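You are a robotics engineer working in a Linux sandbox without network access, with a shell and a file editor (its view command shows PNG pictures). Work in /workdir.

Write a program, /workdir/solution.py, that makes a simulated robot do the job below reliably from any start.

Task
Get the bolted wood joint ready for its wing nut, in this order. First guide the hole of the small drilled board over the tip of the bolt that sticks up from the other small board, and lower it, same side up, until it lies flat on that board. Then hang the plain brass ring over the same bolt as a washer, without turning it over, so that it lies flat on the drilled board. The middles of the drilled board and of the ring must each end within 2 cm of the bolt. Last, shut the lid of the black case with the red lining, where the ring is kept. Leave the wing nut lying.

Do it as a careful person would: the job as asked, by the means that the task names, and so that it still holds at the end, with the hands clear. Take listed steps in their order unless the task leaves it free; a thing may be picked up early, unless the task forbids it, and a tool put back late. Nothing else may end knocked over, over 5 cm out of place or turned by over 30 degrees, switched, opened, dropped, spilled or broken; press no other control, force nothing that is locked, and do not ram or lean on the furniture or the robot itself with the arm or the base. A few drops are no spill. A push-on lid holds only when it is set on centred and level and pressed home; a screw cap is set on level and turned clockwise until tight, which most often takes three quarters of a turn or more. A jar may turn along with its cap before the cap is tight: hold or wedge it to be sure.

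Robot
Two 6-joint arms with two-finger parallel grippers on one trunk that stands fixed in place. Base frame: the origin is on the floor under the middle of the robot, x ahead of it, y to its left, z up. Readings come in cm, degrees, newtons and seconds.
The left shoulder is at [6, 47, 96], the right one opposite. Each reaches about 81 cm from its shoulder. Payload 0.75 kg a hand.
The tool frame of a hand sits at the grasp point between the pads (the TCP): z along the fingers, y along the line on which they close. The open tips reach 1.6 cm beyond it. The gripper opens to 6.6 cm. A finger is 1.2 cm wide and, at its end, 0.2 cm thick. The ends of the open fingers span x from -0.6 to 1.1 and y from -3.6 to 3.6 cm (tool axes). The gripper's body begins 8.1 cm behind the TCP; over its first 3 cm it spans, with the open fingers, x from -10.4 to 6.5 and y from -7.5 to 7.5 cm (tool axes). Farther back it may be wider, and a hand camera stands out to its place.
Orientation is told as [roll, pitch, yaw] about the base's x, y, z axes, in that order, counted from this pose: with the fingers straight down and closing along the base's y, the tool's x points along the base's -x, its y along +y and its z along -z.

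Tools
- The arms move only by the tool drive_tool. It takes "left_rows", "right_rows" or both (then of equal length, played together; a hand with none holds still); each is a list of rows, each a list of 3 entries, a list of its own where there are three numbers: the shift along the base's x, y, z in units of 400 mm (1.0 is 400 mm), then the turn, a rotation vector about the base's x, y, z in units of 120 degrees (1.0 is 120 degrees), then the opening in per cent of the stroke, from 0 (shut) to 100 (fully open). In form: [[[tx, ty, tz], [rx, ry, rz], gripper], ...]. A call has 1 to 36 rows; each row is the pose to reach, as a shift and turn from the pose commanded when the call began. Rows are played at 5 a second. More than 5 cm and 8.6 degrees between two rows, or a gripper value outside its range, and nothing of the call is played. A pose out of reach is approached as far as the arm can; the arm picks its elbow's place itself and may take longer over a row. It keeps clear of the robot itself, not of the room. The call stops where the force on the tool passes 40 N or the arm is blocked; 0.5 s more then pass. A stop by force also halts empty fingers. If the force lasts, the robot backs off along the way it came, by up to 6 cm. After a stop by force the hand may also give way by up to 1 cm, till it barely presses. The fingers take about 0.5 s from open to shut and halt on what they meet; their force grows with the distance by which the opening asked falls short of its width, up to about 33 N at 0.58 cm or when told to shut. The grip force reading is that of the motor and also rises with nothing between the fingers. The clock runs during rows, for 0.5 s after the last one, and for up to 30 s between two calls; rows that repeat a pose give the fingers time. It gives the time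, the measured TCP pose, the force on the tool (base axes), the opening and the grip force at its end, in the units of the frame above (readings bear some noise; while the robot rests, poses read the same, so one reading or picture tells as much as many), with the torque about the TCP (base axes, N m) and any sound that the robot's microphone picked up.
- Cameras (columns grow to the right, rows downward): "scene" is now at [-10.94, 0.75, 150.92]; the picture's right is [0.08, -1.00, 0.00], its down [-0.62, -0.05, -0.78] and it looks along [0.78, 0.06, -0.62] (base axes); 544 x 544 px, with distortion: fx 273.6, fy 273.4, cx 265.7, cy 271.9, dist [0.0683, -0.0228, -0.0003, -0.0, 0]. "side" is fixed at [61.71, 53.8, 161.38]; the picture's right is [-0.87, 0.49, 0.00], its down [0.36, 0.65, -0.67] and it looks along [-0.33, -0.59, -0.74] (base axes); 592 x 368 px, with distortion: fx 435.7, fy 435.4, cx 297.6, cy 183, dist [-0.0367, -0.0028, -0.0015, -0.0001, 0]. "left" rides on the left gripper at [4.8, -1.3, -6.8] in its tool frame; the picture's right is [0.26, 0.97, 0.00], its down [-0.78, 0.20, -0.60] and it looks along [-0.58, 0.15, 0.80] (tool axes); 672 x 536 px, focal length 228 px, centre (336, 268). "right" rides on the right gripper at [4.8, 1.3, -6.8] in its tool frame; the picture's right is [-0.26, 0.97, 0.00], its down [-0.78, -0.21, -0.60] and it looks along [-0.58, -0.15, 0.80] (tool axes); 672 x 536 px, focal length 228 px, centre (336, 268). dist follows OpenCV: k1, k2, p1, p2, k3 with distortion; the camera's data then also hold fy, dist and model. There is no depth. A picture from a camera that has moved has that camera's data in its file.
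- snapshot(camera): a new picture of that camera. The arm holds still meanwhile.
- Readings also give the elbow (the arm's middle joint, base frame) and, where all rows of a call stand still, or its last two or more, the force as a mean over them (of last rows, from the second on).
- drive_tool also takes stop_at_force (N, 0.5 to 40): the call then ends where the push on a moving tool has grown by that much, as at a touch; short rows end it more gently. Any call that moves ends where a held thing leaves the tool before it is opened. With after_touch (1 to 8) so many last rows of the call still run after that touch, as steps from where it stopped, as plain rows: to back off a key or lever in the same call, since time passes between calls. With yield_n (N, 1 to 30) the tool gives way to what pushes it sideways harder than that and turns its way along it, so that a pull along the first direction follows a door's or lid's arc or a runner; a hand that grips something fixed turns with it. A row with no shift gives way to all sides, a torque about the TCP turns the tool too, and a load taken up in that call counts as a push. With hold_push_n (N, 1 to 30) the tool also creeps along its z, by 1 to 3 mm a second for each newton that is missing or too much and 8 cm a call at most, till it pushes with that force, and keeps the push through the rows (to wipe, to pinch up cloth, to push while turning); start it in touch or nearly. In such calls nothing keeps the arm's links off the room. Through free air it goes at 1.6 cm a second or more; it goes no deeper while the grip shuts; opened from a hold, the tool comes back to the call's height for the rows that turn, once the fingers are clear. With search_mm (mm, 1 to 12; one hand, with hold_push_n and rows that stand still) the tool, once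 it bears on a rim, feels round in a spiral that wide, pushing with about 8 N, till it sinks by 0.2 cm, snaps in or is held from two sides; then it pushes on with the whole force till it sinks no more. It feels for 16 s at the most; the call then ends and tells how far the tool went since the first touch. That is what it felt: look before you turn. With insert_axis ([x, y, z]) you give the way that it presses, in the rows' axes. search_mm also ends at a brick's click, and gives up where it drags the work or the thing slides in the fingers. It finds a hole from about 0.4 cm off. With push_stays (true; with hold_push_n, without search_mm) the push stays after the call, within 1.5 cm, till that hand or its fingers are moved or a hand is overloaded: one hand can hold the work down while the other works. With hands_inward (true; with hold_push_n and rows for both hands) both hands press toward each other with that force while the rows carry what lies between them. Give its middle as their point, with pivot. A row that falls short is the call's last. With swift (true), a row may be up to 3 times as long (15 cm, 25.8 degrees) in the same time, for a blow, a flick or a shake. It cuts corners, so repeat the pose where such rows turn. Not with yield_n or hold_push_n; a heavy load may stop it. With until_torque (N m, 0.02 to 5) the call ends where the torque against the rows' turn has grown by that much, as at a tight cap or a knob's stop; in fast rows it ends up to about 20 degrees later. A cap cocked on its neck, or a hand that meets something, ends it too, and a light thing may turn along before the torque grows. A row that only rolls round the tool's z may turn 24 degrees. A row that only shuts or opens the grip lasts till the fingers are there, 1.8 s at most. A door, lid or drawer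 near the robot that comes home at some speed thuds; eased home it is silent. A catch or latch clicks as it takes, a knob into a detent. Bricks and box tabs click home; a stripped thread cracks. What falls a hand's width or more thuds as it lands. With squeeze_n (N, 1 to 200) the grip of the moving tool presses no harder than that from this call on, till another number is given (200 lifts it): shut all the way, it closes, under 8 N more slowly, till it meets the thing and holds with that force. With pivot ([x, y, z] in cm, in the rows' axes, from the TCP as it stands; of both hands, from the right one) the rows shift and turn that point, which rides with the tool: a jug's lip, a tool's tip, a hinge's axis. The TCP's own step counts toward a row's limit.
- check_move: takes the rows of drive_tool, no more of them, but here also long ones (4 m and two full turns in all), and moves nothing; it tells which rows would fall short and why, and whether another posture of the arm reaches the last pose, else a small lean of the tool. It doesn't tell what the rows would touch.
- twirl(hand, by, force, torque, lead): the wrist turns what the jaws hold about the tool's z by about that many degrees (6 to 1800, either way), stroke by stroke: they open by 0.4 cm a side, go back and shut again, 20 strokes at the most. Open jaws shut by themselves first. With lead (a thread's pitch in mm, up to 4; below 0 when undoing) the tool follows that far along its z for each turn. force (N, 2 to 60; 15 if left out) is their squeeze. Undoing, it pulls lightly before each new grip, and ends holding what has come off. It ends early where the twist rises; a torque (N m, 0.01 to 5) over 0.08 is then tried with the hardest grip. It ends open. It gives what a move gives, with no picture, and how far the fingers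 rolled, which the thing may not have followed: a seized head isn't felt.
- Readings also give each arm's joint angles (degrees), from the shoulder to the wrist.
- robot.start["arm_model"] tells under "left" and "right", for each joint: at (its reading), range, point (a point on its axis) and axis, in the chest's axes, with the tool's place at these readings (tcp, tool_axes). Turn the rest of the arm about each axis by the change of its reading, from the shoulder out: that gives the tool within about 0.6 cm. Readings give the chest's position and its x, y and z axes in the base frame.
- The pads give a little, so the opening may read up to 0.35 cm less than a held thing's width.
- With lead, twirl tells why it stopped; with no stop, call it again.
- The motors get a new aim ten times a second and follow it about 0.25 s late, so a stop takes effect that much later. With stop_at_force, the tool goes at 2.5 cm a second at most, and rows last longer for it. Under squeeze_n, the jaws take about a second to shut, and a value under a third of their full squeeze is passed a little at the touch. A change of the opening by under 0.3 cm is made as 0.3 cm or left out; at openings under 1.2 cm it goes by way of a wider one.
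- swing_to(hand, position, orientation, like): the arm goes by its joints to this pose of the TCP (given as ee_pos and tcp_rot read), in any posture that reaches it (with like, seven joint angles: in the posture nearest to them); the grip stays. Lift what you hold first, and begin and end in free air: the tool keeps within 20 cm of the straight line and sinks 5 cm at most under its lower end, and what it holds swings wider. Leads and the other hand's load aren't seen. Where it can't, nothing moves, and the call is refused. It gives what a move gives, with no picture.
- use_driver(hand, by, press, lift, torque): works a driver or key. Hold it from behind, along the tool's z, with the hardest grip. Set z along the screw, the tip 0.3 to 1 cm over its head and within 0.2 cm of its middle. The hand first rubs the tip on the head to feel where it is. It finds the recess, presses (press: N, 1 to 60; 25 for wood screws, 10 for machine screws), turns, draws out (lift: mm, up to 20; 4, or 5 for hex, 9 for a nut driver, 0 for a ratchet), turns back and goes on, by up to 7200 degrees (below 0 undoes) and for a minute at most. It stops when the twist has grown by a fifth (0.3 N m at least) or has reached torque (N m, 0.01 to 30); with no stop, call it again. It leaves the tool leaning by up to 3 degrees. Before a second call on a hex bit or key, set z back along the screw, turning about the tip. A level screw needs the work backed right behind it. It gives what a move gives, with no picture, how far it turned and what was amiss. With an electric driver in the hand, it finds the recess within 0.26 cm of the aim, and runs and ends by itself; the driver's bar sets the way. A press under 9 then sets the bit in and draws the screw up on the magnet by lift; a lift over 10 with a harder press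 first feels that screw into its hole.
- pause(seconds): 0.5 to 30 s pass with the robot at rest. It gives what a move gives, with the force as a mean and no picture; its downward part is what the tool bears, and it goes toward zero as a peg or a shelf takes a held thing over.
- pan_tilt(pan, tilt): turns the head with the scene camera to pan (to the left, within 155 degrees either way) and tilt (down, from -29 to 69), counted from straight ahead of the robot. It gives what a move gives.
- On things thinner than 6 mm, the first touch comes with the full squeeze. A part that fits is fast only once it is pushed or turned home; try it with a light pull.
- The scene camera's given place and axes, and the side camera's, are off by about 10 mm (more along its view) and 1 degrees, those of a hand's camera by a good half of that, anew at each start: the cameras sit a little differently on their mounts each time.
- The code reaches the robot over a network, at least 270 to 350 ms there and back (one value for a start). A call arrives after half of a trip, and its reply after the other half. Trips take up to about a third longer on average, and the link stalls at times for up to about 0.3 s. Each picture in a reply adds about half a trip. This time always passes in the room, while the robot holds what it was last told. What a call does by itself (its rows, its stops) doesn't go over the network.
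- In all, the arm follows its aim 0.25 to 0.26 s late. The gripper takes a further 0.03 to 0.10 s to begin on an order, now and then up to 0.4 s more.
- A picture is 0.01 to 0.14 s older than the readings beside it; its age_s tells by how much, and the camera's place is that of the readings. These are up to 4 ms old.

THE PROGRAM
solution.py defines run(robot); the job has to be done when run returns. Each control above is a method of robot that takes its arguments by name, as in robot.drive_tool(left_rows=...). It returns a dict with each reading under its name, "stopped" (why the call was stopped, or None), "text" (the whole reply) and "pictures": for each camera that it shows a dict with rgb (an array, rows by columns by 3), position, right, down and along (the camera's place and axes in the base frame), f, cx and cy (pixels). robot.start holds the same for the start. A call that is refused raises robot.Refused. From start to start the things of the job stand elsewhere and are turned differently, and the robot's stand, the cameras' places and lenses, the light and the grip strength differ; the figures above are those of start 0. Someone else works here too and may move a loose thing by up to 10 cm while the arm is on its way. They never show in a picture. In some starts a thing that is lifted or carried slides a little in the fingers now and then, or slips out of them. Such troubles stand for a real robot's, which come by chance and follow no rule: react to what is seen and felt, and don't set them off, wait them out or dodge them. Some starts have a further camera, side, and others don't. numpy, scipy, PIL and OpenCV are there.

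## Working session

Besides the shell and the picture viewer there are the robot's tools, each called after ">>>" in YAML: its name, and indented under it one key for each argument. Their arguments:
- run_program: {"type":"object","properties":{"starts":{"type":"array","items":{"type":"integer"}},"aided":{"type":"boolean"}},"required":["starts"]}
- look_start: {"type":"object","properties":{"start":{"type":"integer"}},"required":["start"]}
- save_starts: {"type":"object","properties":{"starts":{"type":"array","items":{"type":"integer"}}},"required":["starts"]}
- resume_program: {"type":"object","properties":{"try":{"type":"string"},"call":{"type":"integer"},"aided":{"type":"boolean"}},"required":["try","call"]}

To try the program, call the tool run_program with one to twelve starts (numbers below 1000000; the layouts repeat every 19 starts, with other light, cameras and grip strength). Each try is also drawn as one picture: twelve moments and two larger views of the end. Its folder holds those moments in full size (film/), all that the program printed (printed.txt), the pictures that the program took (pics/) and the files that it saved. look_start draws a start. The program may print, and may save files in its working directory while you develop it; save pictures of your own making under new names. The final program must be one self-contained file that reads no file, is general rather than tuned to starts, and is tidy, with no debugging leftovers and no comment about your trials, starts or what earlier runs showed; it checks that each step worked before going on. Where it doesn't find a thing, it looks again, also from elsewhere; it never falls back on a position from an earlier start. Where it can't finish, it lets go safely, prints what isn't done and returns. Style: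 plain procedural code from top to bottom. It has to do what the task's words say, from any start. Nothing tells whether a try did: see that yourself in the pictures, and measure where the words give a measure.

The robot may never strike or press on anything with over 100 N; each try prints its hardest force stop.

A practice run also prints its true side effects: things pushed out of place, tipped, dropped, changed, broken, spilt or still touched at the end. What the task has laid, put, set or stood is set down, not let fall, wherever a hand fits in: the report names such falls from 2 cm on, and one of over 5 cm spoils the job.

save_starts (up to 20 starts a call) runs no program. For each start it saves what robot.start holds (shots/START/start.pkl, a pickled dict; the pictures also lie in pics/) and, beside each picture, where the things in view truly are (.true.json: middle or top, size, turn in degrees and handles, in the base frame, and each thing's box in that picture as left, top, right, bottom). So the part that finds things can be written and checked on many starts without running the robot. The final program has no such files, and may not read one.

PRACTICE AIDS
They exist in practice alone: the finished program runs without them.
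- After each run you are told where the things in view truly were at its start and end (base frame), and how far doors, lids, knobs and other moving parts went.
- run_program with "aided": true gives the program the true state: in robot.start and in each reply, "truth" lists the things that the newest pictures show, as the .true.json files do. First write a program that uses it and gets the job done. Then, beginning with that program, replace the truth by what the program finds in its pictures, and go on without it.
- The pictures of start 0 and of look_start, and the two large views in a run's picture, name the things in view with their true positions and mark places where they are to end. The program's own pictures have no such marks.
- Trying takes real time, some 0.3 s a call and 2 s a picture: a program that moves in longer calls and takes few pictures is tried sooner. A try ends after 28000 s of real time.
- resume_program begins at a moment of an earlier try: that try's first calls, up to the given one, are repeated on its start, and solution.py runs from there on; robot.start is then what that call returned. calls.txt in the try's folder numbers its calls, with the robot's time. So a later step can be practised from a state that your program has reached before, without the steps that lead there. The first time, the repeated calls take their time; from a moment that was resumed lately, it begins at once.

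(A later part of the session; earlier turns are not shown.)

```bash
cd /workdir && sed -n 1,420p dev/final_033.txt
```

```text
"""Readies a bolted wood joint for its wing nut.

The left hand puts the drilled board over the bolt and lays the brass ring on it, steered by its own camera.
The right hand then lets the case's lid down and presses it home. Lengths are in cm, angles in degrees.
"""

from types import SimpleNamespace

import cv2
import numpy as np
from scipy.ndimage import gaussian_filter1d
from scipy.optimize import least_squares
from scipy.spatial.transform import Rotation
from scipy.special import expit

UP = np.array([0.0, 0.0, 1.0])
FINGERS_DOWN = np.diag([-1.0, 1.0, -1.0])
JOINTS = [0, 1, 3, 4, 5, 6]
ARM_LENGTH, HAND_LENGTH, STROKE = 58.3, 20.0, 6.6   # shoulder to wrist with the elbow still bent, wrist to grasp point, opening
PLAY = np.array([0.11, 1.2, 0.27, 0.06, 0.06, 0.06])   # degrees by which friction holds each joint back


class Trouble(Exception):
    """A step cannot be finished."""


# ---------------------------------------------------------------- geometry

def turn(vector):
    return Rotation.from_rotvec(vector, degrees=True).as_matrix()


def turn_between(start, end):
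    return Rotation.from_matrix(end @ start.T).as_rotvec(degrees=True)


def level(heading):
    return np.array([np.cos(np.radians(heading)), np.sin(np.radians(heading)), 0.0])


def bearing(vector):
    return np.degrees(np.arctan2(vector[1], vector[0]))


def length(vector):
    return np.linalg.norm(vector, axis=-1)


def attitude(heading, lean, spin=0.0):
    """Tool axes with the fingers leaning toward heading; a spin of 180 puts the camera on top."""
    return turn(UP * heading) @ turn([0, -lean, 0]) @ FINGERS_DOWN @ turn(UP * spin)


# ---------------------------------------------------------------- arms

def make_arm(robot, name):
    model = robot.start["arm_model"][name]
    chest, axes = np.array(robot.start["chest position"]), np.array(robot.start["chest axes"])
    arm = SimpleNamespace(
        robot=robot, name=name, grip=100, slack=np.zeros(6), skew=np.eye(3), bench=80.0, held=None, heard="",
        zero=np.array(model["at"])[JOINTS], limits=np.array(model["range"])[JOINTS],
        points=np.array(model["point"])[JOINTS] @ axes + chest, axes=np.array(model["axis"])[JOINTS] @ axes,
        tcp=np.array(model["tcp"]) @ axes + chest,
        tool=Rotation.from_matrix((np.array(model["tool_axes"]) @ axes).T).as_matrix())
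    arm.shoulder = arm.points[1]
    take_readings(arm, robot.start)
    return arm


def forward(arm, q):
    """Tool position, tool axes and Jacobian at the joint angles q."""
    R, shift, axes, points = np.eye(3), np.zeros(3), [], []
    for axis, point, step in zip(arm.axes, arm.points, turn(arm.axes * (q - arm.zero)[:, None])):
        axes.append(R @ axis)
        points.append(R @ point + shift)
        shift = shift + R @ (point - step @ point)
        R = R @ step
    p = R @ arm.tcp + shift
    return p, R @ arm.tool, np.vstack([np.radians(np.cross(axes, p - np.array(points))).T, np.transpose(axes)])


def inverse(arm, p, R, q):
    """Joint angles near q for a tool pose, or None where it is out of reach."""
    for _ in range(40):
        at, axes, jacobian = forward(arm, q)
        error = np.r_[p - at, turn_between(axes, R)]
        if length(error) < 0.002:
            return q if np.all((q > arm.limits[:, 0]) & (q < arm.limits[:, 1])) else None
        step = np.linalg.solve(jacobian.T @ jacobian + 1e-5 * np.eye(6), jacobian.T @ error)
        q = q + step * min(1.0, 15 / np.abs(step).max())
    return None


def take_readings(arm, reply):
    arm.reply = reply
    arm.p = np.array(reply[arm.name + "_ee_pos"], float)
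    read = Rotation.from_euler("xyz", reply[arm.name + "_tcp_rot"], degrees=True).as_matrix() @ FINGERS_DOWN
    q = np.array(reply[arm.name + "_joint angles"], float)[JOINTS]
    finer = inverse(arm, arm.p, read, q)
    arm.q = q if finer is None or np.abs(finer - q).max() > 1 else finer
    arm.R = arm.skew @ read
    arm.opening = reply[arm.name + "_opening"]
    arm.heard += str(reply.get("heard") or "")


def play(arm, commands, **options):
    """Drives through a list of joint commands; tells whether all of them were played."""
    here = arm.q + arm.slack
    for first in range(0, len(commands), 36):
        p0, R0, _ = forward(arm, here)
        rows = []
        for here in commands[first:first + 36]:
            p, R, _ = forward(arm, here)
            rows.append([((p - p0) / 40).tolist(), (turn_between(R0, R) / 120).tolist(), float(arm.grip)])
        take_readings(arm, arm.robot.drive_tool(**{arm.name + "_rows": rows}, **options))
        if arm.reply["stopped"]:
            arm.slack = np.zeros(6)
            return False
    return True


def line(arm, p, R, step):
    """Joint angles along the straight way to a pose."""
    p0, R0, _ = forward(arm, arm.q)
    swing = turn_between(R0, arm.skew.T @ R)
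    count = int(np.ceil(max(length(p - p0) / step, length(swing) / (2.2 * step), 1)))
    path = [arm.q]
    for share in np.arange(1, count + 1) / count:
        path.append(inverse(arm, p0 + share * (p - p0), turn(share * swing) @ R0, path[-1]))
        if path[-1] is None:
            raise Trouble(f"the {arm.name} arm does not reach {np.round(p, 1).tolist()}")
    return path


def go(arm, p, R, step=2.0, rest=0):
    """Moves straight to a pose, leading each joint by its play; tells whether it went unhindered."""
    path = line(arm, np.array(p, float), R, step)
    slack, commands = arm.slack, []
    for before, q in zip(path, path[1:]):
        slack = np.clip(slack + 12 * (q - before), -PLAY, PLAY)
        commands.append(q + slack)
    done = play(arm, commands + commands[-1:] * rest)
    if done:
        arm.slack = slack
    return done


def grip(arm, opening, squeeze=200):
    arm.grip = opening
    play(arm, [arm.q + arm.slack] * 4, squeeze_n=squeeze)


def check_hold(arm):
    if arm.held is not None and arm.opening < 3:
        raise Trouble("the thing slipped out of the fingers")


def travel(arm, p, R, step=2.0):
    """Moves through free air, and once more where the first move ends far off."""
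    for _ in range(2):
        unhindered = go(arm, p, R, step, rest=1)
        check_hold(arm)
        if not unhindered:
            raise Trouble(f"the {arm.name} hand was stopped: {arm.reply['stopped']}")
        if length(arm.p - p) < 0.6:
            return


def within_reach(arm, p, R):
    """The point nearest to p, level with it, that the arm reaches with these tool axes."""
    wrist = p - HAND_LENGTH * R[:, 2] - arm.shoulder
    room = np.sqrt(max(ARM_LENGTH ** 2 - wrist[2] ** 2, 0))
    return p - max(length(wrist[:2]) - room, 0) * level(bearing(wrist))


def rise(arm, height, step=1.5):
    if arm.p[2] < height - 0.5:
        travel(arm, within_reach(arm, np.r_[arm.p[:2], height], arm.R), arm.R, step)


def push(arm, shift, rows=4):
    """Shifts the commanded pose, however far the tool lags behind it; tells whether it went unhindered."""
    steps = [[(shift * k / rows / 40).tolist(), [0, 0, 0], float(arm.grip)] for k in range(1, rows + 1)]
    take_readings(arm, arm.robot.drive_tool(**{arm.name + "_rows": steps}))
    return not arm.reply["stopped"]


# ---------------------------------------------------------------- pictures

def pose(at, axes):
    return SimpleNamespace(at=np.array(at, float), axes=np.array(axes, float))


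def relative(thing, frame):
    return pose((thing.at - frame.at) @ frame.axes, frame.axes.T @ thing.axes)


def attached(thing, frame):
    return pose(frame.at + frame.axes @ thing.at, frame.axes @ thing.axes)


def camera_pose(picture):
    axes = np.transpose([picture["right"], picture["down"], picture["along"]])
    return pose(picture["position"], Rotation.from_matrix(axes).as_matrix())


def snapshot(arm):
    return arm.robot.snapshot(camera=arm.name)["pictures"][arm.name]


def note_camera(arm):
    """Notes where the camera is said to sit on the hand."""
    arm.eye = arm.lens = relative(camera_pose(snapshot(arm)), pose(arm.p, arm.R))


def look(arm):
    return make_view(arm, snapshot(arm))


def hide(view, points):
    """Marks what lies behind the hull of these points as not in view."""
    hull = cv2.convexHull(project(view, points).round().astype(np.int32))
    cv2.fillConvexPoly(view.open, hull, np.nan)
    cv2.polylines(view.open, [hull], True, np.nan, 5)


def make_view(arm, picture):
    """A hand camera's picture with its corrected pose, the hand's pose and the colour maps."""
    given = camera_pose(picture)
    tool = given.axes @ arm.eye.axes.T
    hand = pose(given.at - tool @ arm.eye.at, arm.skew @ tool)
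    view = attached(arm.lens, hand)
    view.hand = hand
    view.f, view.centre = picture["f"], np.array([picture["cx"], picture["cy"]]) - 0.5
    view.rgb = np.asarray(picture["rgb"], np.float32)
    red, green, blue = np.moveaxis(cv2.GaussianBlur(view.rgb, (0, 0), 1.0) + 3, -1, 0)
    orange = (green > 0.48 * red) & ((green < 0.88 * red) | (red > 235))
    view.wood = (red > 55) & orange & (blue < 0.76 * green) & (blue > 0.3 * green)
    view.lining = (red > 25) & (green < 0.5 * red) & (green > 0.2 * red) & (blue > 0.75 * green)
    gold = np.log(green / red) + 0.5 * np.log(green / blue)
    view.gold = np.clip(gold - (np.median(gold[view.wood]) if view.wood.any() else -0.1), -0.1, 0.4) * (red > 40)
    view.golden = green > 1.35 * blue
    view.yellow = np.maximum(green - blue, 0) + 5
    view.crimson = np.maximum(view.rgb @ np.float32([1, -2, 1]), 0) + 8
    view.pale = np.maximum(view.rgb @ np.float32([-0.42, 1, 0.2]), 0) + 4
    view.steel = blue / (red + 15)
    view.open = np.ones(red.shape, np.float32)
    for side in (-1, 1):
        hide(view, hand.at + finger_corners(side, arm.opening, 7.0) @ hand.axes.T)
    return view


def project(view, points):
    seen = (points - view.at) @ view.axes
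    return view.f * seen[..., :2] / np.maximum(seen[..., 2:], 0.1) + view.centre


def on_plane(view, pixels, height):
    flat = (np.asarray(pixels, float) - view.centre) / view.f
    rays = flat @ view.axes[:, :2].T + view.axes[:, 2]
    return view.at + rays * (height - view.at[2]) / np.minimum(rays[..., 2:], -1e-3)


def sample(image, pixels):
    """Picture values at pixels; not a number outside the picture."""
    grid = pixels.astype(np.float32).reshape(len(pixels), -1, 2)
    values = cv2.remap(np.asarray(image, np.float32), grid, None, cv2.INTER_LINEAR, borderValue=(np.nan,) * 3)
    return values.reshape(pixels.shape[:-1] + image.shape[2:])


def from_above(view, image, middle, heading, size, cell):
    """The picture as a square map of the level plane through middle, its columns running along heading."""
    steps = np.arange(-size / 2, size / 2 + cell / 2, cell)
    places = middle + steps[None, :, None] * level(heading) + steps[:, None, None] * level(heading + 90)
    return sample(image, project(view, places)), places


# ---------------------------------------------------------------- outlines

def straight(start, end, outward, count):
    """An edge as rows of a point, half a step along the edge and the outward direction."""
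    start, half = np.array(start, float), (np.array(end, float) - start) / (2 * count)
    return np.array([[start + (2 * i + 1) * half, half, outward] for i in range(count)])


def circle(radius, height, count):
    out = np.array([level(angle) for angle in np.arange(count) * 360 / count])
    return np.stack([radius * out + height * UP, np.cross(UP, out) * radius * 2 / count, out], 1)


def rectangle(long, wide):
    """The two long edges and the two ends."""
    a, b = long / 2, wide / 2
    return ([straight([0.4 - a, s * b, 0], [a - 0.4, s * b, 0], [0, s, 0], 12) for s in (-1, 1)]
            + [straight([s * a, 0.4 - b, 0], [s * a, b - 0.4, 0], [s, 0, 0], 6) for s in (-1, 1)])


def finger_corners(side, opening, back):
    """Tool coordinates of a fingertip's upper and lower corner and of its two outline edges farther back."""
    upper, lower = np.array([0.76, side * opening / 2, 1.6]), np.array([-0.26, side * opening / 2, 1.6])
    return np.array([upper + back * np.array([0.206, side * 0.435, -1]), upper, lower,
                     lower + back * np.array([-0.335, side * 0.087, -1])])


def find_edges(view, image, inside, outline, reach):
    """Where the image falls off across an outline: pixels, normals, and which of them are found and in view."""
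    pixels = project(view, outline[:, 0])
    along = project(view, outline[:, 0] + outline[:, 1]) - pixels
    across = along[:, ::-1] * [-1, 1] / np.maximum(length(along), 1e-6)[:, None]
    across *= np.sign(np.sum((project(view, outline[:, 0] + 0.1 * outline[:, 2]) - pixels) * across, 1))[:, None]
    offsets = np.arange(-reach - 3.5, reach + 3.6, 0.5)
    lines = pixels[:, None] + offsets[:, None] * across[:, None]
    profile = sample(image, lines[:, :, None] + np.linspace(-1, 1, 7)[:, None] * along[:, None, None]).mean(2)
    fall = np.nan_to_num(-6 * gaussian_filter1d(profile, 1.8, order=1, truncate=3))
    allowed = sample(inside, lines - 2.5 * across[:, None]) > 0.5
    best = (fall * allowed * np.exp(-0.5 * (offsets / reach) ** 2))[:, 7:-7].argmax(1) + 7
    rows = np.arange(len(pixels))
    before, peak, after = (fall[rows, best + k] for k in (-1, 0, 1))
    shift = offsets[best] + 0.25 * np.clip((before - after) / np.minimum(before - 2 * peak + after, -1e-6), -2, 2)
    found = allowed[rows, best] & (peak > 0.07 * np.nan_to_num(profile[rows, best - 4]))
    shown = np.isfinite(profile[:, len(offsets) // 2 - 5:len(offsets) // 2 + 6]).all(1)
    return pixels + shift[:, None] * across, across, found & shown, shown


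def fit(view, guess, parts, give, reaches=(8, 5, 3, 2)):
    """Moves a pose, within give (cm and degrees, in its own axes), till each part's outline lies on edges of its image."""
    def placed(x):
        return attached(pose(x[:3], turn(x[3:])), guess)

    def misfit(x, points, pixels, across):
        thing = placed(x)
        return np.r_[np.sum((project(view, thing.at + points @ thing.axes.T) - pixels) * across, 1), 0.5 * x / give]

    x = np.zeros(6)
    for reach in reaches:
        thing, columns = placed(x), []
        for number, (image, inside, outline) in enumerate(parts):
            world = outline @ thing.axes.T + [thing.at, 0 * UP, 0 * UP]
            columns.append((outline[:, 0], *find_edges(view, image, inside, world, reach), [number] * len(outline)))
        points, pixels, across, found, shown, part = (np.concatenate(column) for column in zip(*columns))
        for _ in range(4):
            error = misfit(x, points, pixels, across)
            slope = np.transpose([misfit(x + step, points, pixels, across) - error for step in 1e-4 * np.eye(6)]) / 1e-4
            weight = np.r_[found / (1 + (error[:-6] / (0.25 * reach)) ** 2), np.ones(6)]
            x = x - np.linalg.solve(slope.T * weight @ slope, slope.T @ (weight * error))
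    thing = placed(x)
    agrees = found & (np.abs(misfit(x, points, pixels, across)[:-6]) < 1.3)
    thing.shown = np.bincount(part, shown) / np.bincount(part)
    thing.match = np.bincount(part, agrees) / np.maximum(np.bincount(part, shown), 1)
    return thing


def find_lens(arm, views):
    """Measures how the camera really sits on the hand from the outlines of the open fingers."""
    view = views[-1]
    red = np.max([cv2.GaussianBlur(each.rgb[..., 0], (0, 0), 0.6) for each in views], 0)
    dark = 280 - red
    edges = []
    for side in (-1, 1):
        a, b, c, d = finger_corners(side, arm.opening, 3.0)
        edges += [straight(a, b, [1, 0, 0.5], 9), straight(b, c, [0, -side, 0], 4), straight(c, d, [0, -side, 0], 9)]
    outline = np.vstack(edges)
    steps = np.arange(-2.4, 2.41, 0.15)
    shifts = np.stack(np.meshgrid(steps, steps, steps[::2]), -1).reshape(-1, 1, 3)
    within, beyond = (sample(dark, project(view, view.hand.at + (shifts + points) @ view.hand.axes.T))
                      for points in (outline[:, 0] - 0.17 * outline[:, 2], outline[:, 0] + 0.17 * outline[:, 2]))
    best = shifts[np.nan_to_num(np.clip(within - beyond, -40, 40)).sum(1).argmax(), 0]
    hand = fit(view, pose(view.hand.at + view.hand.axes @ best, view.hand.axes), [(dark, red < 95, outline)],
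               [1, 1, 1, 0.3, 0.3, 0.3])
    arm.lens = relative(view, hand)


def track_grain(first, second, height):
    """Pixels of the same spots of wood grain in two views."""
    middle = np.r_[on_plane(first, first.centre - [0, 90], height)[:2], height]
    cell, maps, masks = (first.at[2] - height) / first.f, [], []
    for view in (first, second):
        grey = np.log(view.rgb.sum(2) + 10)
        grain = np.dstack([grey - cv2.GaussianBlur(grey, (0, 0), 4), view.wood, view.open])
        flat, places = from_above(view, grain, middle, 0, 400 * cell, cell)
        maps.append(np.clip(128 + 900 * np.nan_to_num(flat[..., 0]), 0, 255).astype(np.uint8))
        masks.append(cv2.erode(np.uint8(flat[..., 1] * flat[..., 2] > 0.5), np.ones((17, 17))))
    spots = cv2.goodFeaturesToTrack(maps[0], 400, 0.01, 8, mask=masks[0] & masks[1], blockSize=9)
    if spots is None:
        return np.zeros((2, 0, 2))
    moved = cv2.calcOpticalFlowPyrLK(maps[0], maps[1], spots, None, winSize=(19, 19), maxLevel=2)[0]
    back = cv2.calcOpticalFlowPyrLK(maps[1], maps[0], moved, None, winSize=(19, 19), maxLevel=2)[0]
    sure = length(back - spots)[:, 0] < 0.4
    return np.array([project(view, places[0, 0] + cell * np.c_[each[sure, 0], np.zeros(sure.sum())])
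                     for view, each in ((first, spots), (second, moved))])


def find_skew(arm, views):
    """Measures how the hand is really turned, and the bench's height, from how the grain shifts between views."""
    pairs = [(a, b, *track_grain(a, b, arm.bench)) for a, b in zip(views, views[1:] + views[:1])]

    def misfit(x):
        errors = [0.2 * x[:4], x[4:] * np.tile([8, 8, 8, 3, 3, 3], len(pairs))]
        for (a, b, here, there), wobble in zip(pairs, x[4:].reshape(-1, 6)):
            a = SimpleNamespace(at=a.at, axes=turn(x[:3]) @ a.axes, f=a.f, centre=a.centre)
            b = SimpleNamespace(at=b.at + wobble[:3], axes=turn(x[:3] + wobble[3:]) @ b.axes, f=b.f, centre=b.centre)
            errors.append((project(b, on_plane(a, here, arm.bench + x[3])) - there).ravel())
        return np.concatenate(errors)

    x = np.zeros(4 + 6 * len(pairs))
    for scale in (6.0, 2.0, 0.7, 0.3):
        x = least_squares(misfit, x, loss="cauchy", f_scale=scale, max_nfev=25).x
    arm.skew, arm.bench = turn(x[:3]) @ arm.skew, arm.bench + x[3]
    arm.R = turn(x[:3]) @ arm.R


# ---------------------------------------------------------------- the things of the job

DRILLED_LENGTH, BOLTED_LENGTH, BOARD_WIDTH, BOARD_THICKNESS = 14.0, 16.0, 5.0, 1.9
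HOLE_RADIUS, BOLT_RADIUS, BOLT_HEIGHT = 0.5, 0.4, 4.3
RING_RADIUS, RING_BORE, RING_THICKNESS = 2.53, 1.75, 0.8
CASE_LENGTH, CASE_WIDTH, CASE_HEIGHT = 19.8, 14.8, 5.0   # measured over the lining
LID_LENGTH, LID_DEPTH, LID_OPEN = 15.4, 2.3, 104.0
LYING, PROPPED = [1.5, 1.5, 1, 0.7, 0.7, 5], [1.5, 1.5, 2, 6, 10, 5]   # how far a first guess of a pose may be off
```

```bash
cd /workdir && sed -n 420,800p dev/final_033.txt
```

```text
def board_guesses(view, long, height):
    """The poses at which a pale wooden rectangle stands out best on the level plane at this height."""
    cell = 0.25
    a, b = round(long / 2 / cell), round(BOARD_WIDTH / 2 / cell)
    middle = np.r_[on_plane(view, view.centre - [0, 90], height)[:2], height]
    size = np.clip(2.6 * (view.at[2] - height), 2.5 * long, 64)
    maps = np.dstack([np.log(cv2.GaussianBlur(view.pale, (0, 0), 0.8)), view.wood]) * view.open[..., None]
    found = []
    for heading in range(0, 180, 4):
        flat, places = from_above(view, maps, middle, heading, size, cell)
        score = -1.5 * cv2.blur(np.nan_to_num(1 - flat[..., 1]), (2 * a - 3, 2 * b - 3))
        for axis, reach, box, weight in ((0, b, (2 * a, 1), 0.3), (1, a, (1, 2 * b), 0.2)):
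            for side in (-1, 1):
                within, beyond = np.roll(flat, side, axis), np.roll(flat, -2 * side, axis)
                step = np.nan_to_num(np.clip((within[..., 0] - beyond[..., 0]) / 0.25, -1, 1) * within[..., 1])
                score += weight * np.roll(cv2.blur(step, box), -side * reach, axis)
        peaks = (score == cv2.dilate(score, np.ones((9, 9)))) & (score > 0.3)
        found += [(value, heading, place) for value, place in zip(score[peaks], places[peaks])]
    guesses = []
    for _, heading, place in sorted(found, key=lambda each: -each[0]):
        if all(length(place - other.at) > 1.2 for other in guesses):
            guesses.append(pose(place, turn(UP * heading)))
    return guesses[:5]


def find_mark(view, near, bolt):
    """The spot near a place where a grey bolt of this height, or else a dark hole, stands out most, and by how much."""
    spots = near + np.mgrid[-2.5:2.55:0.1, -2.5:2.55:0.1, 0:1].reshape(3, -1).T
    image = (np.minimum(view.steel, 0.8) if bolt else -np.log(view.rgb[..., 0] + 10)) * view.open

    def mean(points):
        return sample(image, project(view, spots[:, None] + np.vstack(points))).mean(1)

    if bolt:
        toward = level(bearing(view.at - near))
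        aside, shank = np.cross(UP, toward), np.linspace(0, bolt, 7)[:, None] * UP
        flanks = [mean([shank + side * aside, 0.7 * toward, shank[-1] - 0.7 * toward]) for side in (-0.7, 0.7)]
        contrast = mean([shank - 0.2 * aside, shank + 0.2 * aside, 0.25 * toward, shank[-1] - 0.25 * toward]) - np.max(flanks, 0)
    else:
        contrast = mean(circle(0.25, 0, 8)[:, 0]) - mean(circle(0.8, 0, 8)[:, 0])
    contrast = np.nan_to_num(contrast)
    return spots[contrast.argmax()], contrast.max()


def fit_board(view, guess, long, give=LYING, hole=False):
    """Fits the edges of a board's top, and on request its hole."""
    parts = [(view.pale * view.open, view.wood, edge) for edge in rectangle(long, BOARD_WIDTH)]
    if hole:
        dark = (300 - view.rgb[..., 0]) * view.open
        parts.append((dark, dark > 0, circle(HOLE_RADIUS, 0, 12)))
    near = length(guess.at - view.at) < 13
    return fit(view, guess, parts, give, (14, 8, 5, 3, 2) if near else (7, 5, 3, 2))


def slant(thing):
    """The turn that has tilted a thing out of the level."""
    return np.degrees(np.cross(UP, thing.axes[:, 2]))


def agreement(board):
    return board.match[:4] @ board.shown[:4] / max(board.shown[:4].sum(), 1)


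def find_board(view, long, bolt, height, last=None):
    """The board near its last pose, or else anywhere in the view, its top at this height; None if it is not seen."""
    def candidates():
        if last is not None:
            yield pose(last.at, last.axes)
        yield from board_guesses(view, long, height)

    for guess in candidates():
        guess.at, contrast = find_mark(view, guess.at, bolt)
        if contrast < (0.06 if bolt else 1.0):
            continue
        board = fit_board(view, guess, long, hole=not bolt)
        board.axes = turn(UP * bearing(board.axes[:, 0]))
        if not bolt:
            tilted = fit_board(view, pose(board.at, guess.axes), long, PROPPED, hole=True)
            if length(slant(tilted)) > 5 and agreement(tilted) > 0.8:
                board = tilted
        board.bolt, board.mark = bolt, guess.at
        in_view = board.shown[:2].max() > 0.6 and board.shown[2:4].max() > 0.6
        lost_edges = np.sum((board.match[:4] < 0.4) & (board.shown[:4] > 0.4))
        if in_view and agreement(board) > 0.72 and lost_edges <= (0 if bolt else 1) and abs(board.at[2] - height) < 1.1:
            return board
    return None


def grain_of(view, board):
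    """A map of the fine grain round the hole of the drilled board's top."""
    spots = np.mgrid[-6.5:6.55:0.1, -2.1:2.15:0.1, 0:1].T[0]
    grey = sample(np.log(view.rgb.sum(2) + 10), project(view, board.at + spots @ board.axes.T))
    grain = cv2.GaussianBlur(grey, (0, 0), 0.7) - cv2.GaussianBlur(grey, (0, 0), 2)
    return np.nan_to_num(np.clip(grain, -0.03, 0.03)) * (length(spots) > 1)


def same_face(firsts, seconds):
    """Whether two sets of maps of grain show the same face, either way round."""
    likeness = max(cv2.matchTemplate(first, second[3:-3, 3:-3][::way, ::way], cv2.TM_CCOEFF_NORMED).max()
                   for first in firsts for second in seconds for way in (1, -1))
    return likeness > 0.5


def find_tip(view, board, gap):
    """How far the bolt's tip, a dark disc seen through the held board, lies aside of the hole; None if it is not seen."""
    local = SimpleNamespace(f=view.f, centre=view.centre, **vars(relative(view, board)))
    pixels = project(view, board.at).round() + np.mgrid[-24:25, -24:25].reshape(2, -1).T
    pixels = pixels[length(on_plane(local, pixels, 0)) < HOLE_RADIUS + 0.1]
    top, bottom, below = (on_plane(local, pixels, -depth)[:, :2] for depth in (0, BOARD_THICKNESS, BOARD_THICKNESS + gap))
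    shade = np.sqrt(np.nan_to_num(sample(view.rgb[..., 0], pixels)) + 1)

    def explain(x):
        hole = expit((HOLE_RADIUS - length(top - x[:2])) / 0.02)
        through = hole * expit((HOLE_RADIUS - length(bottom - x[:2])) / 0.025)
        tip = through * expit((BOLT_RADIUS - length(below - x[:2] - x[2:])) / 0.025)
        regions = np.c_[1 - hole, hole - through, through - tip, tip]
        shades = np.linalg.solve(regions.T @ regions + 0.01 * np.eye(4), regions.T @ shade)
        return (regions @ shades - shade) / shade.mean(), shades, tip.sum()

    def cost(x):
        error, shades, area = explain(x)
        return error @ error if shades[3] < shades[2] and area > 8 else np.inf

    steps = np.arange(-0.9, 0.91, 0.075)
    x = min((np.array([0, 0, a, b]) for a in steps for b in steps), key=cost)
    x = least_squares(lambda x: np.r_[explain(x)[0], 10 * x[:2]], x, x_scale=0.05, max_nfev=20).x
    _, (face, _, wood, tip), area = explain(x)
    return board.axes @ np.r_[x[2:], -gap] * [1, 1, 0] if tip < 0.68 * min(face, wood) and area > 12 else None


def ring_guess(view, height):
    """The pose at which a golden ring stands out best on the level plane at this height."""
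    cell = 0.15
    middle = np.r_[on_plane(view, view.centre - [0, 90], height)[:2], height]
    flat, places = from_above(view, view.gold * view.open, middle, 0, np.clip(2.6 * (view.at[2] - height), 24, 64), cell)
    flat = np.clip(np.nan_to_num(flat), 0, 0.2)
    radius = length(np.mgrid[-25:26, -25:26].T * cell)
    bands = [(radius > low) & (radius < high) for low, high in ((RING_BORE + 0.1, RING_RADIUS - 0.1), (0.9, 1.5), (2.9, 3.5))]
    score = cv2.filter2D(flat, -1, sum(weight * band / band.sum() for weight, band in zip((1, -0.6, -0.6), bands)))
    return pose(places.reshape(-1, 3)[score.argmax()], np.eye(3))


def fit_ring(view, guess, give=(1.5, 1.5, 1, 0.7, 0.7, 0.01)):
    """Fits the ring's outer edge, by its yellow against the lining and by its gold against wood."""
    around = np.nan_to_num(sample(view.wood, project(view, guess.at + circle(RING_RADIUS + 0.7, 0, 24)[:, 0])))
    image = view.yellow if around.mean() < 0.25 else np.clip(view.gold, -0.03, 0.15) + 0.2
    return fit(view, guess, [(image * view.open, view.golden, circle(RING_RADIUS, 0, 42))], give)


def find_ring(view, heights, last=None):
    """The ring near its last pose, or else anywhere at one of these heights; None if it is not seen."""
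    guesses = ([] if last is None else [last]) + [ring_guess(view, height) for height in heights]
    rings = [fit_ring(view, guess) for guess in guesses]
    ring = max(rings, key=lambda each: each.match[0] * (each.shown[0] > 0.6))
    return ring if ring.match[0] > 0.55 and ring.shown[0] > 0.6 else None


def lining_seen(view, height):
    """The middle of the dark red in view, laid on the level plane at this height; None if there is little of it."""
    places = on_plane(view, np.argwhere(cv2.erode(np.uint8(view.lining), np.ones((3, 3))))[:, ::-1], height)
    places = places[length(places - view.at) < 60]
    return np.median(places, 0) if len(places) > 800 else None


def case_guesses(view, height):
    """Poses of the case's rim that share a corner with a patch of lining."""
    mask = cv2.morphologyEx(cv2.medianBlur(np.uint8(view.lining), 3), cv2.MORPH_CLOSE, np.ones((3, 3)))
    guesses = []
    for contour in sorted(cv2.findContours(mask, cv2.RETR_EXTERNAL, cv2.CHAIN_APPROX_SIMPLE)[0], key=cv2.contourArea)[-2:]:
        patch = on_plane(view, cv2.convexHull(contour)[:, 0], height)
        sides = np.roll(patch, 1, 0) - patch
        for side in sides[np.argsort(-length(sides))[:3]]:
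            for axes in (turn(UP * bearing(side)), turn(UP * (bearing(side) + 90))):
                low, high = (patch @ axes).min(0), (patch @ axes).max(0)
                spare = [CASE_LENGTH, CASE_WIDTH, 0] - (high - low)
                for corner in ([1, 1, 0], [1, -1, 0], [-1, 1, 0], [-1, -1, 0]):
                    at = axes @ ((low + high + spare * corner) / 2)
                    known = any(length(at - each.at) < 0.8 and abs(each.axes[:, 0] @ axes[:, 0]) > 0.995 for each in guesses)
                    if -2.5 < spare.min() and spare.max() < 8 and not known:
                        guesses.append(pose(at, axes))
    return guesses


def find_case(view, height, last=None):
    """The rim of the open case near its last pose, or else anywhere in the view; None if it is not seen."""
    crimson = view.crimson * view.open
    outline = np.vstack(rectangle(CASE_LENGTH, CASE_WIDTH))
    for guess in ([] if last is None else [last]) + case_guesses(view, height):
        case = fit(view, guess, [(crimson, crimson > 25, outline)], [1.5, 1.5, 1.5, 3, 3, 5], (10, 6, 3, 2))
        if case.match[0] > 0.9 and case.shown[0] > 0.6:
            return case
    return None


def stands_open(view, case):
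    """Whether the lining shows within the case's rim."""
    spots = np.mgrid[-9:9.1:0.5, -6.5:6.6:0.5, 0:1].reshape(3, -1).T
    return np.nan_to_num(sample(view.lining, project(view, case.at + spots @ case.axes.T))).mean() > 0.15


# ---------------------------------------------------------------- looking round and handling

LEAN = 30.0   # with this lean the hand's camera looks straight down past the fingertips
OVERHEAD = attitude(0, LEAN, 180)
SURVEY = [(38, 14), (44, 16), (42, 20)]
LOOKOUTS = [(31, 16), (38, 14), (30, 6), (44, 16), (32, 26), (38, 4), (46, 26), (46, 6)]
STANDPOINTS = [(10, 5), (30, 7), (0, 8)]   # from where the joint is checked: degrees round it, cm back from it


def set_up(left, scene):
    """Clears the view, turns the left hand's camera to the top, measures how it sits and looks for the boards."""
    travel(scene.right, [22, -30, 116], attitude(0, 0))
    note_camera(scene.right)
    travel(left, [34, 14, 110], attitude(0, 10, 90))
    travel(left, [36, 12, 105], OVERHEAD)
    note_camera(left)
    pictures = []
    for spot in SURVEY:
        travel(left, [*spot, left.bench + 20], OVERHEAD)
        pictures.append(snapshot(left))
    find_lens(left, [make_view(left, picture) for picture in pictures])
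    for _ in range(2):
        find_skew(left, [make_view(left, picture) for picture in pictures])
    for picture in pictures[::-1]:
        view = make_view(left, picture)
        scene.drilled = scene.drilled or see_drilled(left, view)
        scene.bolted = scene.bolted or see_bolted(left, view)


def search(arm, find, name):
    """Looks for a thing from where the hand is, then from each lookout."""
    thing = find(look(arm))
    for spot in LOOKOUTS:
        if thing is not None:
            return thing
        rise(arm, arm.bench + 20)
        travel(arm, [*spot, arm.bench + 20], OVERHEAD)
        thing = find(look(arm))
    if thing is None:
        raise Trouble(f"{name} was not found")
    return thing


def least_heading(arm, p):
    """The heading farthest to the right that the wrist allows at p with the camera on top."""
    return bearing(p - arm.shoulder) + 12


def lean_for(arm, places):
    """The lean with which the arm reaches out to all these places."""
    beyond = max(length((p - arm.shoulder)[:2]) for p in places) - ARM_LENGTH
    return max(LEAN, np.degrees(np.arcsin(np.clip(beyond / HAND_LENGTH, 0, 0.8))))


def close_in(arm, thing, grasp, follow, heights):
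    """Comes down on a thing by stages, looking after each, and starts over where it has been moved."""
    stage, tolerance = 0, 0.2
    for _ in range(20):
        aim = grasp(thing)
        travel(arm, aim.at + heights[stage] * UP, aim.axes, step=2.0 if heights[stage] > 3 else 0.8)
        if arm.p[2] > aim.at[2] + heights[stage] + 0.9:
            raise Trouble("something is in the hand's way")
        before, thing = thing, follow(look(arm), thing)
        if thing is None:
            break
        off = grasp(thing).at + heights[stage] * UP - arm.p
        if length(thing.at - before.at) > 1.5:
            rise(arm, aim.at[2] + heights[0])
            stage = 0
        elif stage < len(heights) - 1:
            stage += length(off[:2]) < 0.4 + 0.3 * heights[stage + 1]
        elif np.abs(off).max() < tolerance:
            return thing
        else:
            tolerance = min(tolerance + 0.05, 0.45)
    raise Trouble("the hand could not close in")


def take(arm, thing, width, squeeze=200):
    """Shuts the fingers on a thing of this width and notes how it sits in the hand."""
    arm.origin = pose(arm.p, arm.R)
    for more in range(6):
        grip(arm, 0, min(squeeze + more, 200))
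        if arm.opening < width + 0.1:
            break
    if abs(arm.opening - width) > 0.4:
        raise Trouble("the grasp missed")
    across = -arm.origin.axes[:, 1]
    ahead = np.cross(across, thing.axes[:, 2])
    ahead /= length(ahead)
    arm.held = relative(pose(thing.at, np.c_[ahead, across, np.cross(ahead, across)]), arm.origin)
    arm.held.at[1] = 0.0


def carry(arm, at, heading, step=2.0):
    """Brings the held thing, level, to a place and heading."""
    R = turn(UP * heading) @ arm.held.axes.T
    travel(arm, at - R @ arm.held.at, R, step)


def sink(arm, at, heading, step):
    """Lets the held thing down toward a place; tells by how much it stays above it."""
    R = turn(UP * heading) @ arm.held.axes.T
    go(arm, at - R @ arm.held.at, R, step, rest=1)
    check_hold(arm)
    return (arm.p + arm.R @ arm.held.at - at)[2]


def set_down(arm, at, heading):
    """Lowers the held thing till it bears lightly at this place, and lets go of it."""
    for allowed in (0.7, 1.3):
        above = sink(arm, at - 0.4 * UP, heading, 0.4) - 0.4
        if above < allowed:
            return release(arm)
    raise Trouble("the thing did not go down")


def release(arm):
    """Opens the fingers a little, lifts them off the thing and rises clear."""
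    grip(arm, min(100, 100 * (arm.opening + 1.6) / STROKE))
    arm.held = None
    rise(arm, arm.p[2] + 2.5, step=0.6)
    arm.grip = 100
    rise(arm, max(arm.p[2] + 1, arm.bench + 14))


def let_go(arm):
    """Sets what the hand holds back where it was taken, opens the fingers and rises clear."""
    try:
        if arm.held is not None and arm.opening > 3:
            height = max(arm.bench + 10, arm.origin.at[2] + 3)
            rise(arm, height, step=1.0)
            travel(arm, np.r_[arm.origin.at[:2], height], arm.origin.axes)
            go(arm, arm.origin.at, arm.origin.axes, step=0.8, rest=1)
    finally:
        release(arm)


def works(action, arm, *arguments):
    """Tells whether an action ends without trouble."""
    try:
        action(arm, *arguments)
    except (Trouble, arm.robot.Refused, ValueError, cv2.error) as trouble:
        print(f"{action.__name__}: {trouble}")
        return False
    return True


def achieve(step, check, arm, scene):
    """Does a step till its check passes; after trouble it lets go and begins again, a few times."""
    for _ in range(8):
        if not works(step, arm, scene):
            works(let_go, arm)
        if works(check, arm, scene):
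            return True
    return False


# ---------------------------------------------------------------- the drilled board

def see_drilled(arm, view, last=None):
    return find_board(view, DRILLED_LENGTH, 0, arm.bench + BOARD_THICKNESS, last)


def see_propped(arm, view, last=None):
    return find_board(view, DRILLED_LENGTH, 0, arm.bench + 1.75 * BOARD_THICKNESS, last)


def see_bolted(arm, view, last=None):
    return find_board(view, BOLTED_LENGTH, BOLT_HEIGHT, arm.bench + BOARD_THICKNESS, last)


def see_joint(arm, view, last=None):
    return find_board(view, DRILLED_LENGTH, BOLT_HEIGHT - BOARD_THICKNESS, arm.bench + 2 * BOARD_THICKNESS, last)


def look_past_board(arm):
    """Looks, follows the board's slides in the fingers and masks it."""
    view = look(arm)
```

```bash
cd /workdir && sed -n 800,1160p dev/final_033.txt
```

```text
    view = look(arm)
    board = fit_board(view, attached(arm.held, view.hand), DRILLED_LENGTH, [1, 0.1, 1, 0.1, 3, 0.1], hole=True)
    if agreement(board) > 0.55:
        arm.held = relative(board, view.hand)
    board = attached(arm.held, view.hand)
    corners = np.array([[a * DRILLED_LENGTH / 2, b * BOARD_WIDTH / 2, 0] for a in (-1, 1) for b in (-1, 1)])
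    hide(view, board.at + corners @ board.axes.T)
    return view


def take_board(arm, board, bolted):
    """Grasps the drilled board across its middle, the camera over the hole; gives its pose with the grain of its top."""
    def grasp(board):
        least = least_heading(arm, board.at)
        heading = max(least, (bearing(board.axes[:, 0]) - least + 25) % 180 + least - 25)
        lean = min(lean_for(arm, [board.at, bolted.at]), 40)
        ahead = np.clip((attitude(0, lean, 180) @ arm.lens.at)[0], -0.6, 0.9)
        return attached(pose(-ahead * level(heading), attitude(heading, lean, 180)), pose(board.at, turn(slant(board))))

    def follow(view, last):
        found = see_drilled(arm, view, last) or see_propped(arm, view, last)
        if found is not None:
            grains.append(grain_of(view, found))
            return found
        hole, contrast = find_mark(view, last.at, 0)
        return last if grains and contrast > 1 and length(hole - last.at) < 0.4 else None

    grains = []
    arm.grip = 100 * (BOARD_WIDTH + 1) / STROKE
    board = close_in(arm, board, grasp, follow, (11, 5, 2.2, 0))
    if length(slant(board)) < 1 and board.at[2] < arm.bench + 1.55 * BOARD_THICKNESS:
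        arm.bench = board.at[2] - BOARD_THICKNESS
    take(arm, board, BOARD_WIDTH)
    taken = attached(arm.held, look_past_board(arm).hand)
    taken.grains = grains
    return taken


def turn_over(arm, home):
    """Lays the board where it first lay, lifts it lightly by its far end till it hangs, stands it up and lays it over."""
    heading = bearing(home.axes[:, 0])
    carry(arm, home.at + 8 * UP, heading)
    set_down(arm, home.at, heading)
    end, foot = home.at + 4.8 * level(heading), home.at + 6.8 * level(heading) - BOARD_THICKNESS * UP
    R = attitude(heading, lean_for(arm, [end]), 180)
    travel(arm, end + 4 * UP, R)
    travel(arm, end, R, step=0.6)
    take(arm, home, BOARD_WIDTH, squeeze=3)
    rise(arm, foot[2] + 14.5, step=1.0)
    travel(arm, foot + 14.5 * UP, attitude(heading, 80, 180))
    for angle in (0, 15, 35, 60, 79):
        spoke = turn(-angle * level(heading + 90)) @ UP
        go(arm, foot + 11.4 * spoke, attitude(heading, 25 + 55 * spoke[2], 180), step=0.8, rest=1)
        check_hold(arm)
    release(arm)


def clear_heading(arm, view, bolted):
    """The heading, within reach, at which the held board has most room beyond the bolt."""
    least = least_heading(arm, bolted.at)
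    above = np.r_[bolted.at[:2], arm.p[2]]
    clutter = (~view.wood | (view.gold > 0.12)) * view.open
    spots = np.array([[a, b, 0] for a in np.arange(4, 8.6, 0.25) for b in np.arange(-3.75, 3.8, 0.25)])

    def crowding(heading):
        covered = np.nan_to_num(sample(clutter, project(view, bolted.at + spots @ turn(UP * heading).T)))
        short = length(above - within_reach(arm, above, turn(UP * heading) @ arm.held.axes.T))
        return covered.mean() + 0.001 * abs(heading - least - 15) + short

    return min(least + np.arange(0, 90, 5), key=crowding)


def sight_from_side(arm, thing, see, look_past, height):
    """Finds a board again from beside it, where the held thing does not hide it; gives it and the view."""
    for shift in ([-2, 13, 0], [-2, 13, 0], [-7, 13, 2], [-7, 7, 7], [-2, 17, 7], [-2, 13, 0]):
        spot = np.r_[thing.at[:2], height] + shift
        carry(arm, spot, max(-10, least_heading(arm, spot)))
        view = look_past(arm)
        found = see(arm, view, thing)
        if found is not None and length(found.at - thing.at) < 3:
            return found, view
        thing = found or thing
    raise Trouble("the bolt was lost from sight")


def hover(arm, tip, gap, heading):
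    """Holds the hole this far over the tip's supposed place; gives the tip as seen through it and how far off it is."""
    carry(arm, tip + (BOARD_THICKNESS + gap) * UP, heading, step=2.0 if gap > 1.2 else 0.5)
    view = look_past_board(arm)
    board = attached(arm.held, view.hand)
    mouth = board.at - BOARD_THICKNESS * board.axes[:, 2]
    aside = find_tip(view, board, max(mouth[2] - tip[2], 0))
    return (None, np.inf) if aside is None else (np.r_[(mouth + aside)[:2], tip[2]], length(aside))


def spot_tip(arm, guess, heading):
    """Peers through the hole at and round the tip's supposed place; gives its true place, or None."""
    sight = turn(UP * heading) @ relative(arm.lens, arm.held).at
    middle = guess + sight * [1, 1, 0] * (BOARD_THICKNESS / 2 + 2.0) / sight[2]
    for shift in [0 * UP] + [0.8 * level(heading + angle) for angle in (90, 180, 270, 0)]:
        tip, _ = hover(arm, middle + shift, 2.0, heading)
        if tip is not None:
            return tip
    return None


def thread(arm, guess, heading):
    """Lines the hole up with the bolt's tip on the way down and sinks it on; gives the tip's place, or None."""
    for _ in range(12):
        tip = spot_tip(arm, guess, heading)
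        if tip is None:
            return None
        for gap in (1.1, 0.85, 0.65, 0.5):
            guess = tip
            tip, off = hover(arm, guess, gap, heading)
            if tip is None or off < 0.15:
                break
        if off < 0.15 and all(sink(arm, tip + (BOARD_THICKNESS - depth) * UP, heading, 0.25) < 0.45 for depth in (0.7, 1.5)):
            return tip
    raise Trouble("the hole did not go over the bolt")


def mount_board(arm, scene):
    """Puts the drilled board over the bolt."""
    scene.bolted = scene.bolted or search(arm, lambda view: see_bolted(arm, view), "the board with the bolt")
    scene.drilled = scene.drilled or search(arm, lambda view: see_drilled(arm, view), "the drilled board")
    taken = take_board(arm, scene.drilled, scene.bolted)
    scene.home = scene.home or taken
    top = arm.bench + BOARD_THICKNESS
    height = top + BOLT_HEIGHT + BOARD_THICKNESS + 2.1
    rise(arm, height)
    if not same_face(scene.home.grains, taken.grains):
        turn_over(arm, scene.home)
        raise Trouble("the drilled board had fallen on its other face")
    for _ in range(4):
        last, scene.bolted = scene.bolted, None
        scene.bolted, view = sight_from_side(arm, last, see_bolted, look_past_board, height)
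        heading = clear_heading(arm, view, scene.bolted)
        tip = thread(arm, np.r_[scene.bolted.mark[:2], top + BOLT_HEIGHT], heading)
        if tip is not None:
            scene.joint = pose(np.r_[tip[:2], top + BOARD_THICKNESS], turn(UP * heading))
            return set_down(arm, scene.joint.at, heading)
        rise(arm, height)
    raise Trouble("the bolt did not show through the hole")


def step_back(arm, joint, swing, back):
    """Takes the empty hand to where it sees the joint and its bolt at a slant."""
    heading = least_heading(arm, joint.at) + swing
    travel(arm, joint.at - back * level(heading) + 9 * UP, attitude(heading, LEAN, 180))


def check_board(arm, scene):
    """Finds the drilled board and checks from close by that it lies on the other one with the bolt through it."""
    def see_anywhere(view):
        return see_drilled(arm, view) or see_joint(arm, view, scene.joint) or see_propped(arm, view)

    scene.drilled = None
    for standpoint in STANDPOINTS:
        if scene.joint is not None:
            step_back(arm, scene.joint, *standpoint)
        board = search(arm, see_anywhere, "the drilled board")
        if not board.bolt:
            scene.drilled = board
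            break
        scene.joint = board
        if length(board.at - arm.p) < 14:
            return
    raise Trouble("the drilled board is not on the bolt")


# ---------------------------------------------------------------- the ring

def sight_case(arm):
    """Finds the open case and leaves the hand over its near corner; gives the case and the view."""
    height = arm.bench + CASE_HEIGHT
    rise(arm, arm.bench + 18)
    red = search(arm, lambda view: lining_seen(view, height), "the case")
    for back, up in ((13, 13), (13, 13), (17, 15), (11, 17)):
        spot = red - back * level(least_heading(arm, red) + 4) + up * UP
        aim = spot + 7 * level(least_heading(arm, red))
        R = attitude(least_heading(arm, aim), lean_for(arm, [aim]), 180)
        travel(arm, within_reach(arm, spot, R), R)
        view = look(arm)
        case = find_case(view, height)
        if case is not None:
            return case, view
        again = lining_seen(view, height)
        red = red if again is None else again
    raise Trouble("the case was not found")


def take_ring(arm, ring, joint, swing):
    """Grasps the ring across its outside with the fingertips, the hand swung this far round it."""
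    def grasp(ring):
        heading = least_heading(arm, ring.at) + swing
        R = attitude(heading, lean_for(arm, [ring.at, joint.at]), 180)
        return pose(ring.at - 0.18 * level(heading) - 0.5 * UP - R @ finger_corners(0, 0, 0)[2], R)

    ring = close_in(arm, ring, grasp, lambda view, last: find_ring(view, [last.at[2]], last), (4.5, 1.8, 0))
    take(arm, pose(ring.at, np.eye(3)), 2 * RING_RADIUS)


def look_past_ring(arm):
    """Looks, follows the ring's slides in the fingers and masks it."""
    view = look(arm)
    ring = fit_ring(view, attached(arm.held, view.hand), [1, 0.1, 1, 0.1, 3, 0.01])
    if ring.match[0] > 0.6:
        arm.held.at = relative(ring, view.hand).at
    hide(view, attached(arm.held, view.hand).at + circle(RING_RADIUS, 0, 16)[:, 0])
    return view


def sight_joint(arm, joint):
    """Finds the joint again with the ring in hand: by its outline from above, or else by its bolt from the side."""
    carry(arm, joint.at + 4.5 * UP, least_heading(arm, joint.at) + 5)
    found = fit_board(look_past_ring(arm), joint, DRILLED_LENGTH)
    if agreement(found) > 0.6:
        return found
    return sight_from_side(arm, joint, see_joint, look_past_ring, joint.at[2] + 6)[0]


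def hang_ring(arm, scene):
    """Takes the ring, a fallen one from another side each time, and lays it round the bolt."""
    scene.case, view = sight_case(arm)
    ring, swing = find_ring(view, [scene.case.at[2] + RING_THICKNESS / 2]), 0
    if ring is None:
        ring = search(arm, lambda view: find_ring(view, arm.bench + RING_THICKNESS / 2 + np.array([0, 1.9, 3.8, 5])), "the ring")
        swing, scene.swing = scene.swing, (scene.swing + 25) % 75
    take_ring(arm, ring, scene.joint, swing)
    rise(arm, max(arm.p[2] + 3, arm.bench + 9), step=0.8)
    scene.joint = sight_joint(arm, scene.joint)
    heading = least_heading(arm, scene.joint.at) + 5
    carry(arm, scene.joint.at + 4 * UP, heading)
    set_down(arm, scene.joint.at + RING_THICKNESS / 2 * UP, heading)


def check_ring(arm, scene):
    """Checks that the ring lies flat on the drilled board, round the bolt."""
    place = pose(scene.joint.at + RING_THICKNESS / 2 * UP, np.eye(3))
    for standpoint in STANDPOINTS:
        step_back(arm, scene.joint, *standpoint)
        ring = find_ring(look(arm), [place.at[2]], place)
        if ring is not None and length((ring.at - place.at)[:2]) < RING_BORE and abs(ring.at[2] - place.at[2]) < 0.9:
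            return
    raise Trouble("the ring is not round the bolt")


# ---------------------------------------------------------------- the lid

def watch_case(arm, case):
    """Takes the hand to the side of the case, out of the other hand's way, and looks at it."""
    rise(arm, arm.bench + 18)
    travel(arm, np.r_[case.at[:2] + [-8, 30], arm.bench + 20], attitude(-28, 45, 180))
    return look(arm)


def on_lid(case, angle, along, out):
    """A point of the lid, opened by this angle: so far along from the hinge and so far out from its rim."""
    back = level(bearing(case.axes[:, 1] * np.sign(case.axes[:, 1] @ case.at)))
    aside = np.cross(UP, back)
    return case.at + LID_LENGTH / 2 * back + aside + turn(aside * angle) @ (out * UP - along * back)


def turn_to_lid(arm, case):
    """Takes the hand high in front of the case, its fingers set to close across the lid; gives the tool's axes."""
    hinge = on_lid(case, 0, 0, 0)
    back = hinge - on_lid(case, 0, 1, 0)
    down = attitude(bearing(hinge + 8 * back - arm.shoulder), 33)[:, 2]
    far = np.cross(down, np.cross(UP, back))
    far /= length(far)
    R = np.c_[np.cross(down, far), -far, down]
    rise(arm, hinge[2] + 20)
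    travel(arm, hinge - 20 * back + 4 * np.cross(UP, back) + 27 * UP, R)
    return R


def sight_rim(arm, case):
    """Finds the case with this hand's own camera, and from its level rim how the hand is really turned."""
    heading = bearing(turn_to_lid(arm, case)[:, 2]) - 5
    for along, out in ((17.5, 15), (20, 18), (15, 19)):
        travel(arm, on_lid(case, 0, along, out), attitude(heading, 33, 180))
        picture, found = snapshot(arm), case
        for _ in range(2):
            found = found and find_case(make_view(arm, picture), case.at[2], found)
            if found is not None:
                arm.skew = turn(-slant(found)) @ arm.skew
        if found is not None:
            return pose(np.r_[found.at[:2], (found.at[2] + case.at[2]) / 2], turn(UP * bearing(found.axes[:, 0])))
    raise Trouble("the case was not found")


def straddle_lid(arm, case, R):
    """Sinks the open fingers over the lid's edge, and tries farther or nearer where one of them lands on it."""
    back = on_lid(case, 0, 0, 0) - on_lid(case, 0, 1, 0)
    start = on_lid(case, LID_OPEN, LID_LENGTH, LID_DEPTH) + 2 * back - 2 * UP - 1.6 * R[:, 2] + STROKE / 2 * R[:, 1]
    for shift in (0, 1.5, -1.5, 3):
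        travel(arm, start + shift * back + 6 * UP, R)
        go(arm, start + shift * back, R, step=0.6, rest=1)
        if arm.p[2] < start[2] + 1.2:
            return pose(case.at + shift * back, case.axes)
        rise(arm, start[2] + 6)
    raise Trouble("the fingers did not go over the lid")


def ease_down(arm, case, R):
    """Tips the lid with the far finger and lets it down on the near one."""
    back, down, far = on_lid(case, 0, 0, 0) - on_lid(case, 0, 1, 0), R[:, 2], -R[:, 1]
    for angle in (95, 82, 70):
        go(arm, on_lid(case, angle, LID_LENGTH, LID_DEPTH) + 1.2 * down - STROKE / 2 * far, R, step=1.0)
    for angle in (45, 30, 15):
        go(arm, on_lid(case, angle, LID_LENGTH, 0) + 0.4 * down + STROKE / 2 * far, R, step=1.0)
    go(arm, arm.p - 3.5 * back - 0.5 * UP, R, step=0.4)
    travel(arm, arm.p + 4 * UP, R)


def press_home(arm, case):
    """Presses on the lid's front with shut fingers, harder and harder, till its catch clicks."""
    arm.grip = 0
    R = attitude(bearing(case.at - arm.shoulder), 10)
    travel(arm, on_lid(case, 0, LID_LENGTH - 1.8, LID_DEPTH + 2.5) - 1.6 * R[:, 2], R)
    for shift in [1.5] + [0.6] * 18:
        if "click" in arm.heard or not push(arm, -shift * UP):
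            break
    push(arm, 14 * UP, 12)


def shut_lid(arm, scene):
    """Shuts the lid with this hand while the left one watches."""
    view = watch_case(scene.left, scene.case)
    if not scene.lowered or stands_open(view, scene.case):
        arm.grip = 100
        scene.case = sight_rim(arm, scene.case)
        R = turn_to_lid(arm, scene.case)
        scene.case = straddle_lid(arm, scene.case, R)
        ease_down(arm, scene.case, R)
        scene.lowered = True
        if stands_open(look(scene.left), scene.case):
            raise Trouble("the lid did not come down")
    press_home(arm, scene.case)


def check_lid(arm, scene):
    """Checks that the catch has clicked and that no lining shows."""
    if "click" not in arm.heard or stands_open(look(scene.left), scene.case):
        raise Trouble("the lid is not shut")


def run(robot):
    left, right = make_arm(robot, "left"), make_arm(robot, "right")
    scene = SimpleNamespace(left=left, right=right, drilled=None, home=None, bolted=None, joint=None, case=None,
                            swing=0, lowered=False)
    steps = [("putting the drilled board on the bolt", mount_board, check_board, left),
             ("hanging the ring on the bolt", hang_ring, check_ring, left),
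             ("shutting the lid", shut_lid, check_lid, right)]
    if works(set_up, left, scene):
        while steps and achieve(*steps[0][1:], scene):
            steps.pop(0)
    if steps:
        print("Not done:", ", ".join(step[0] for step in steps))
```

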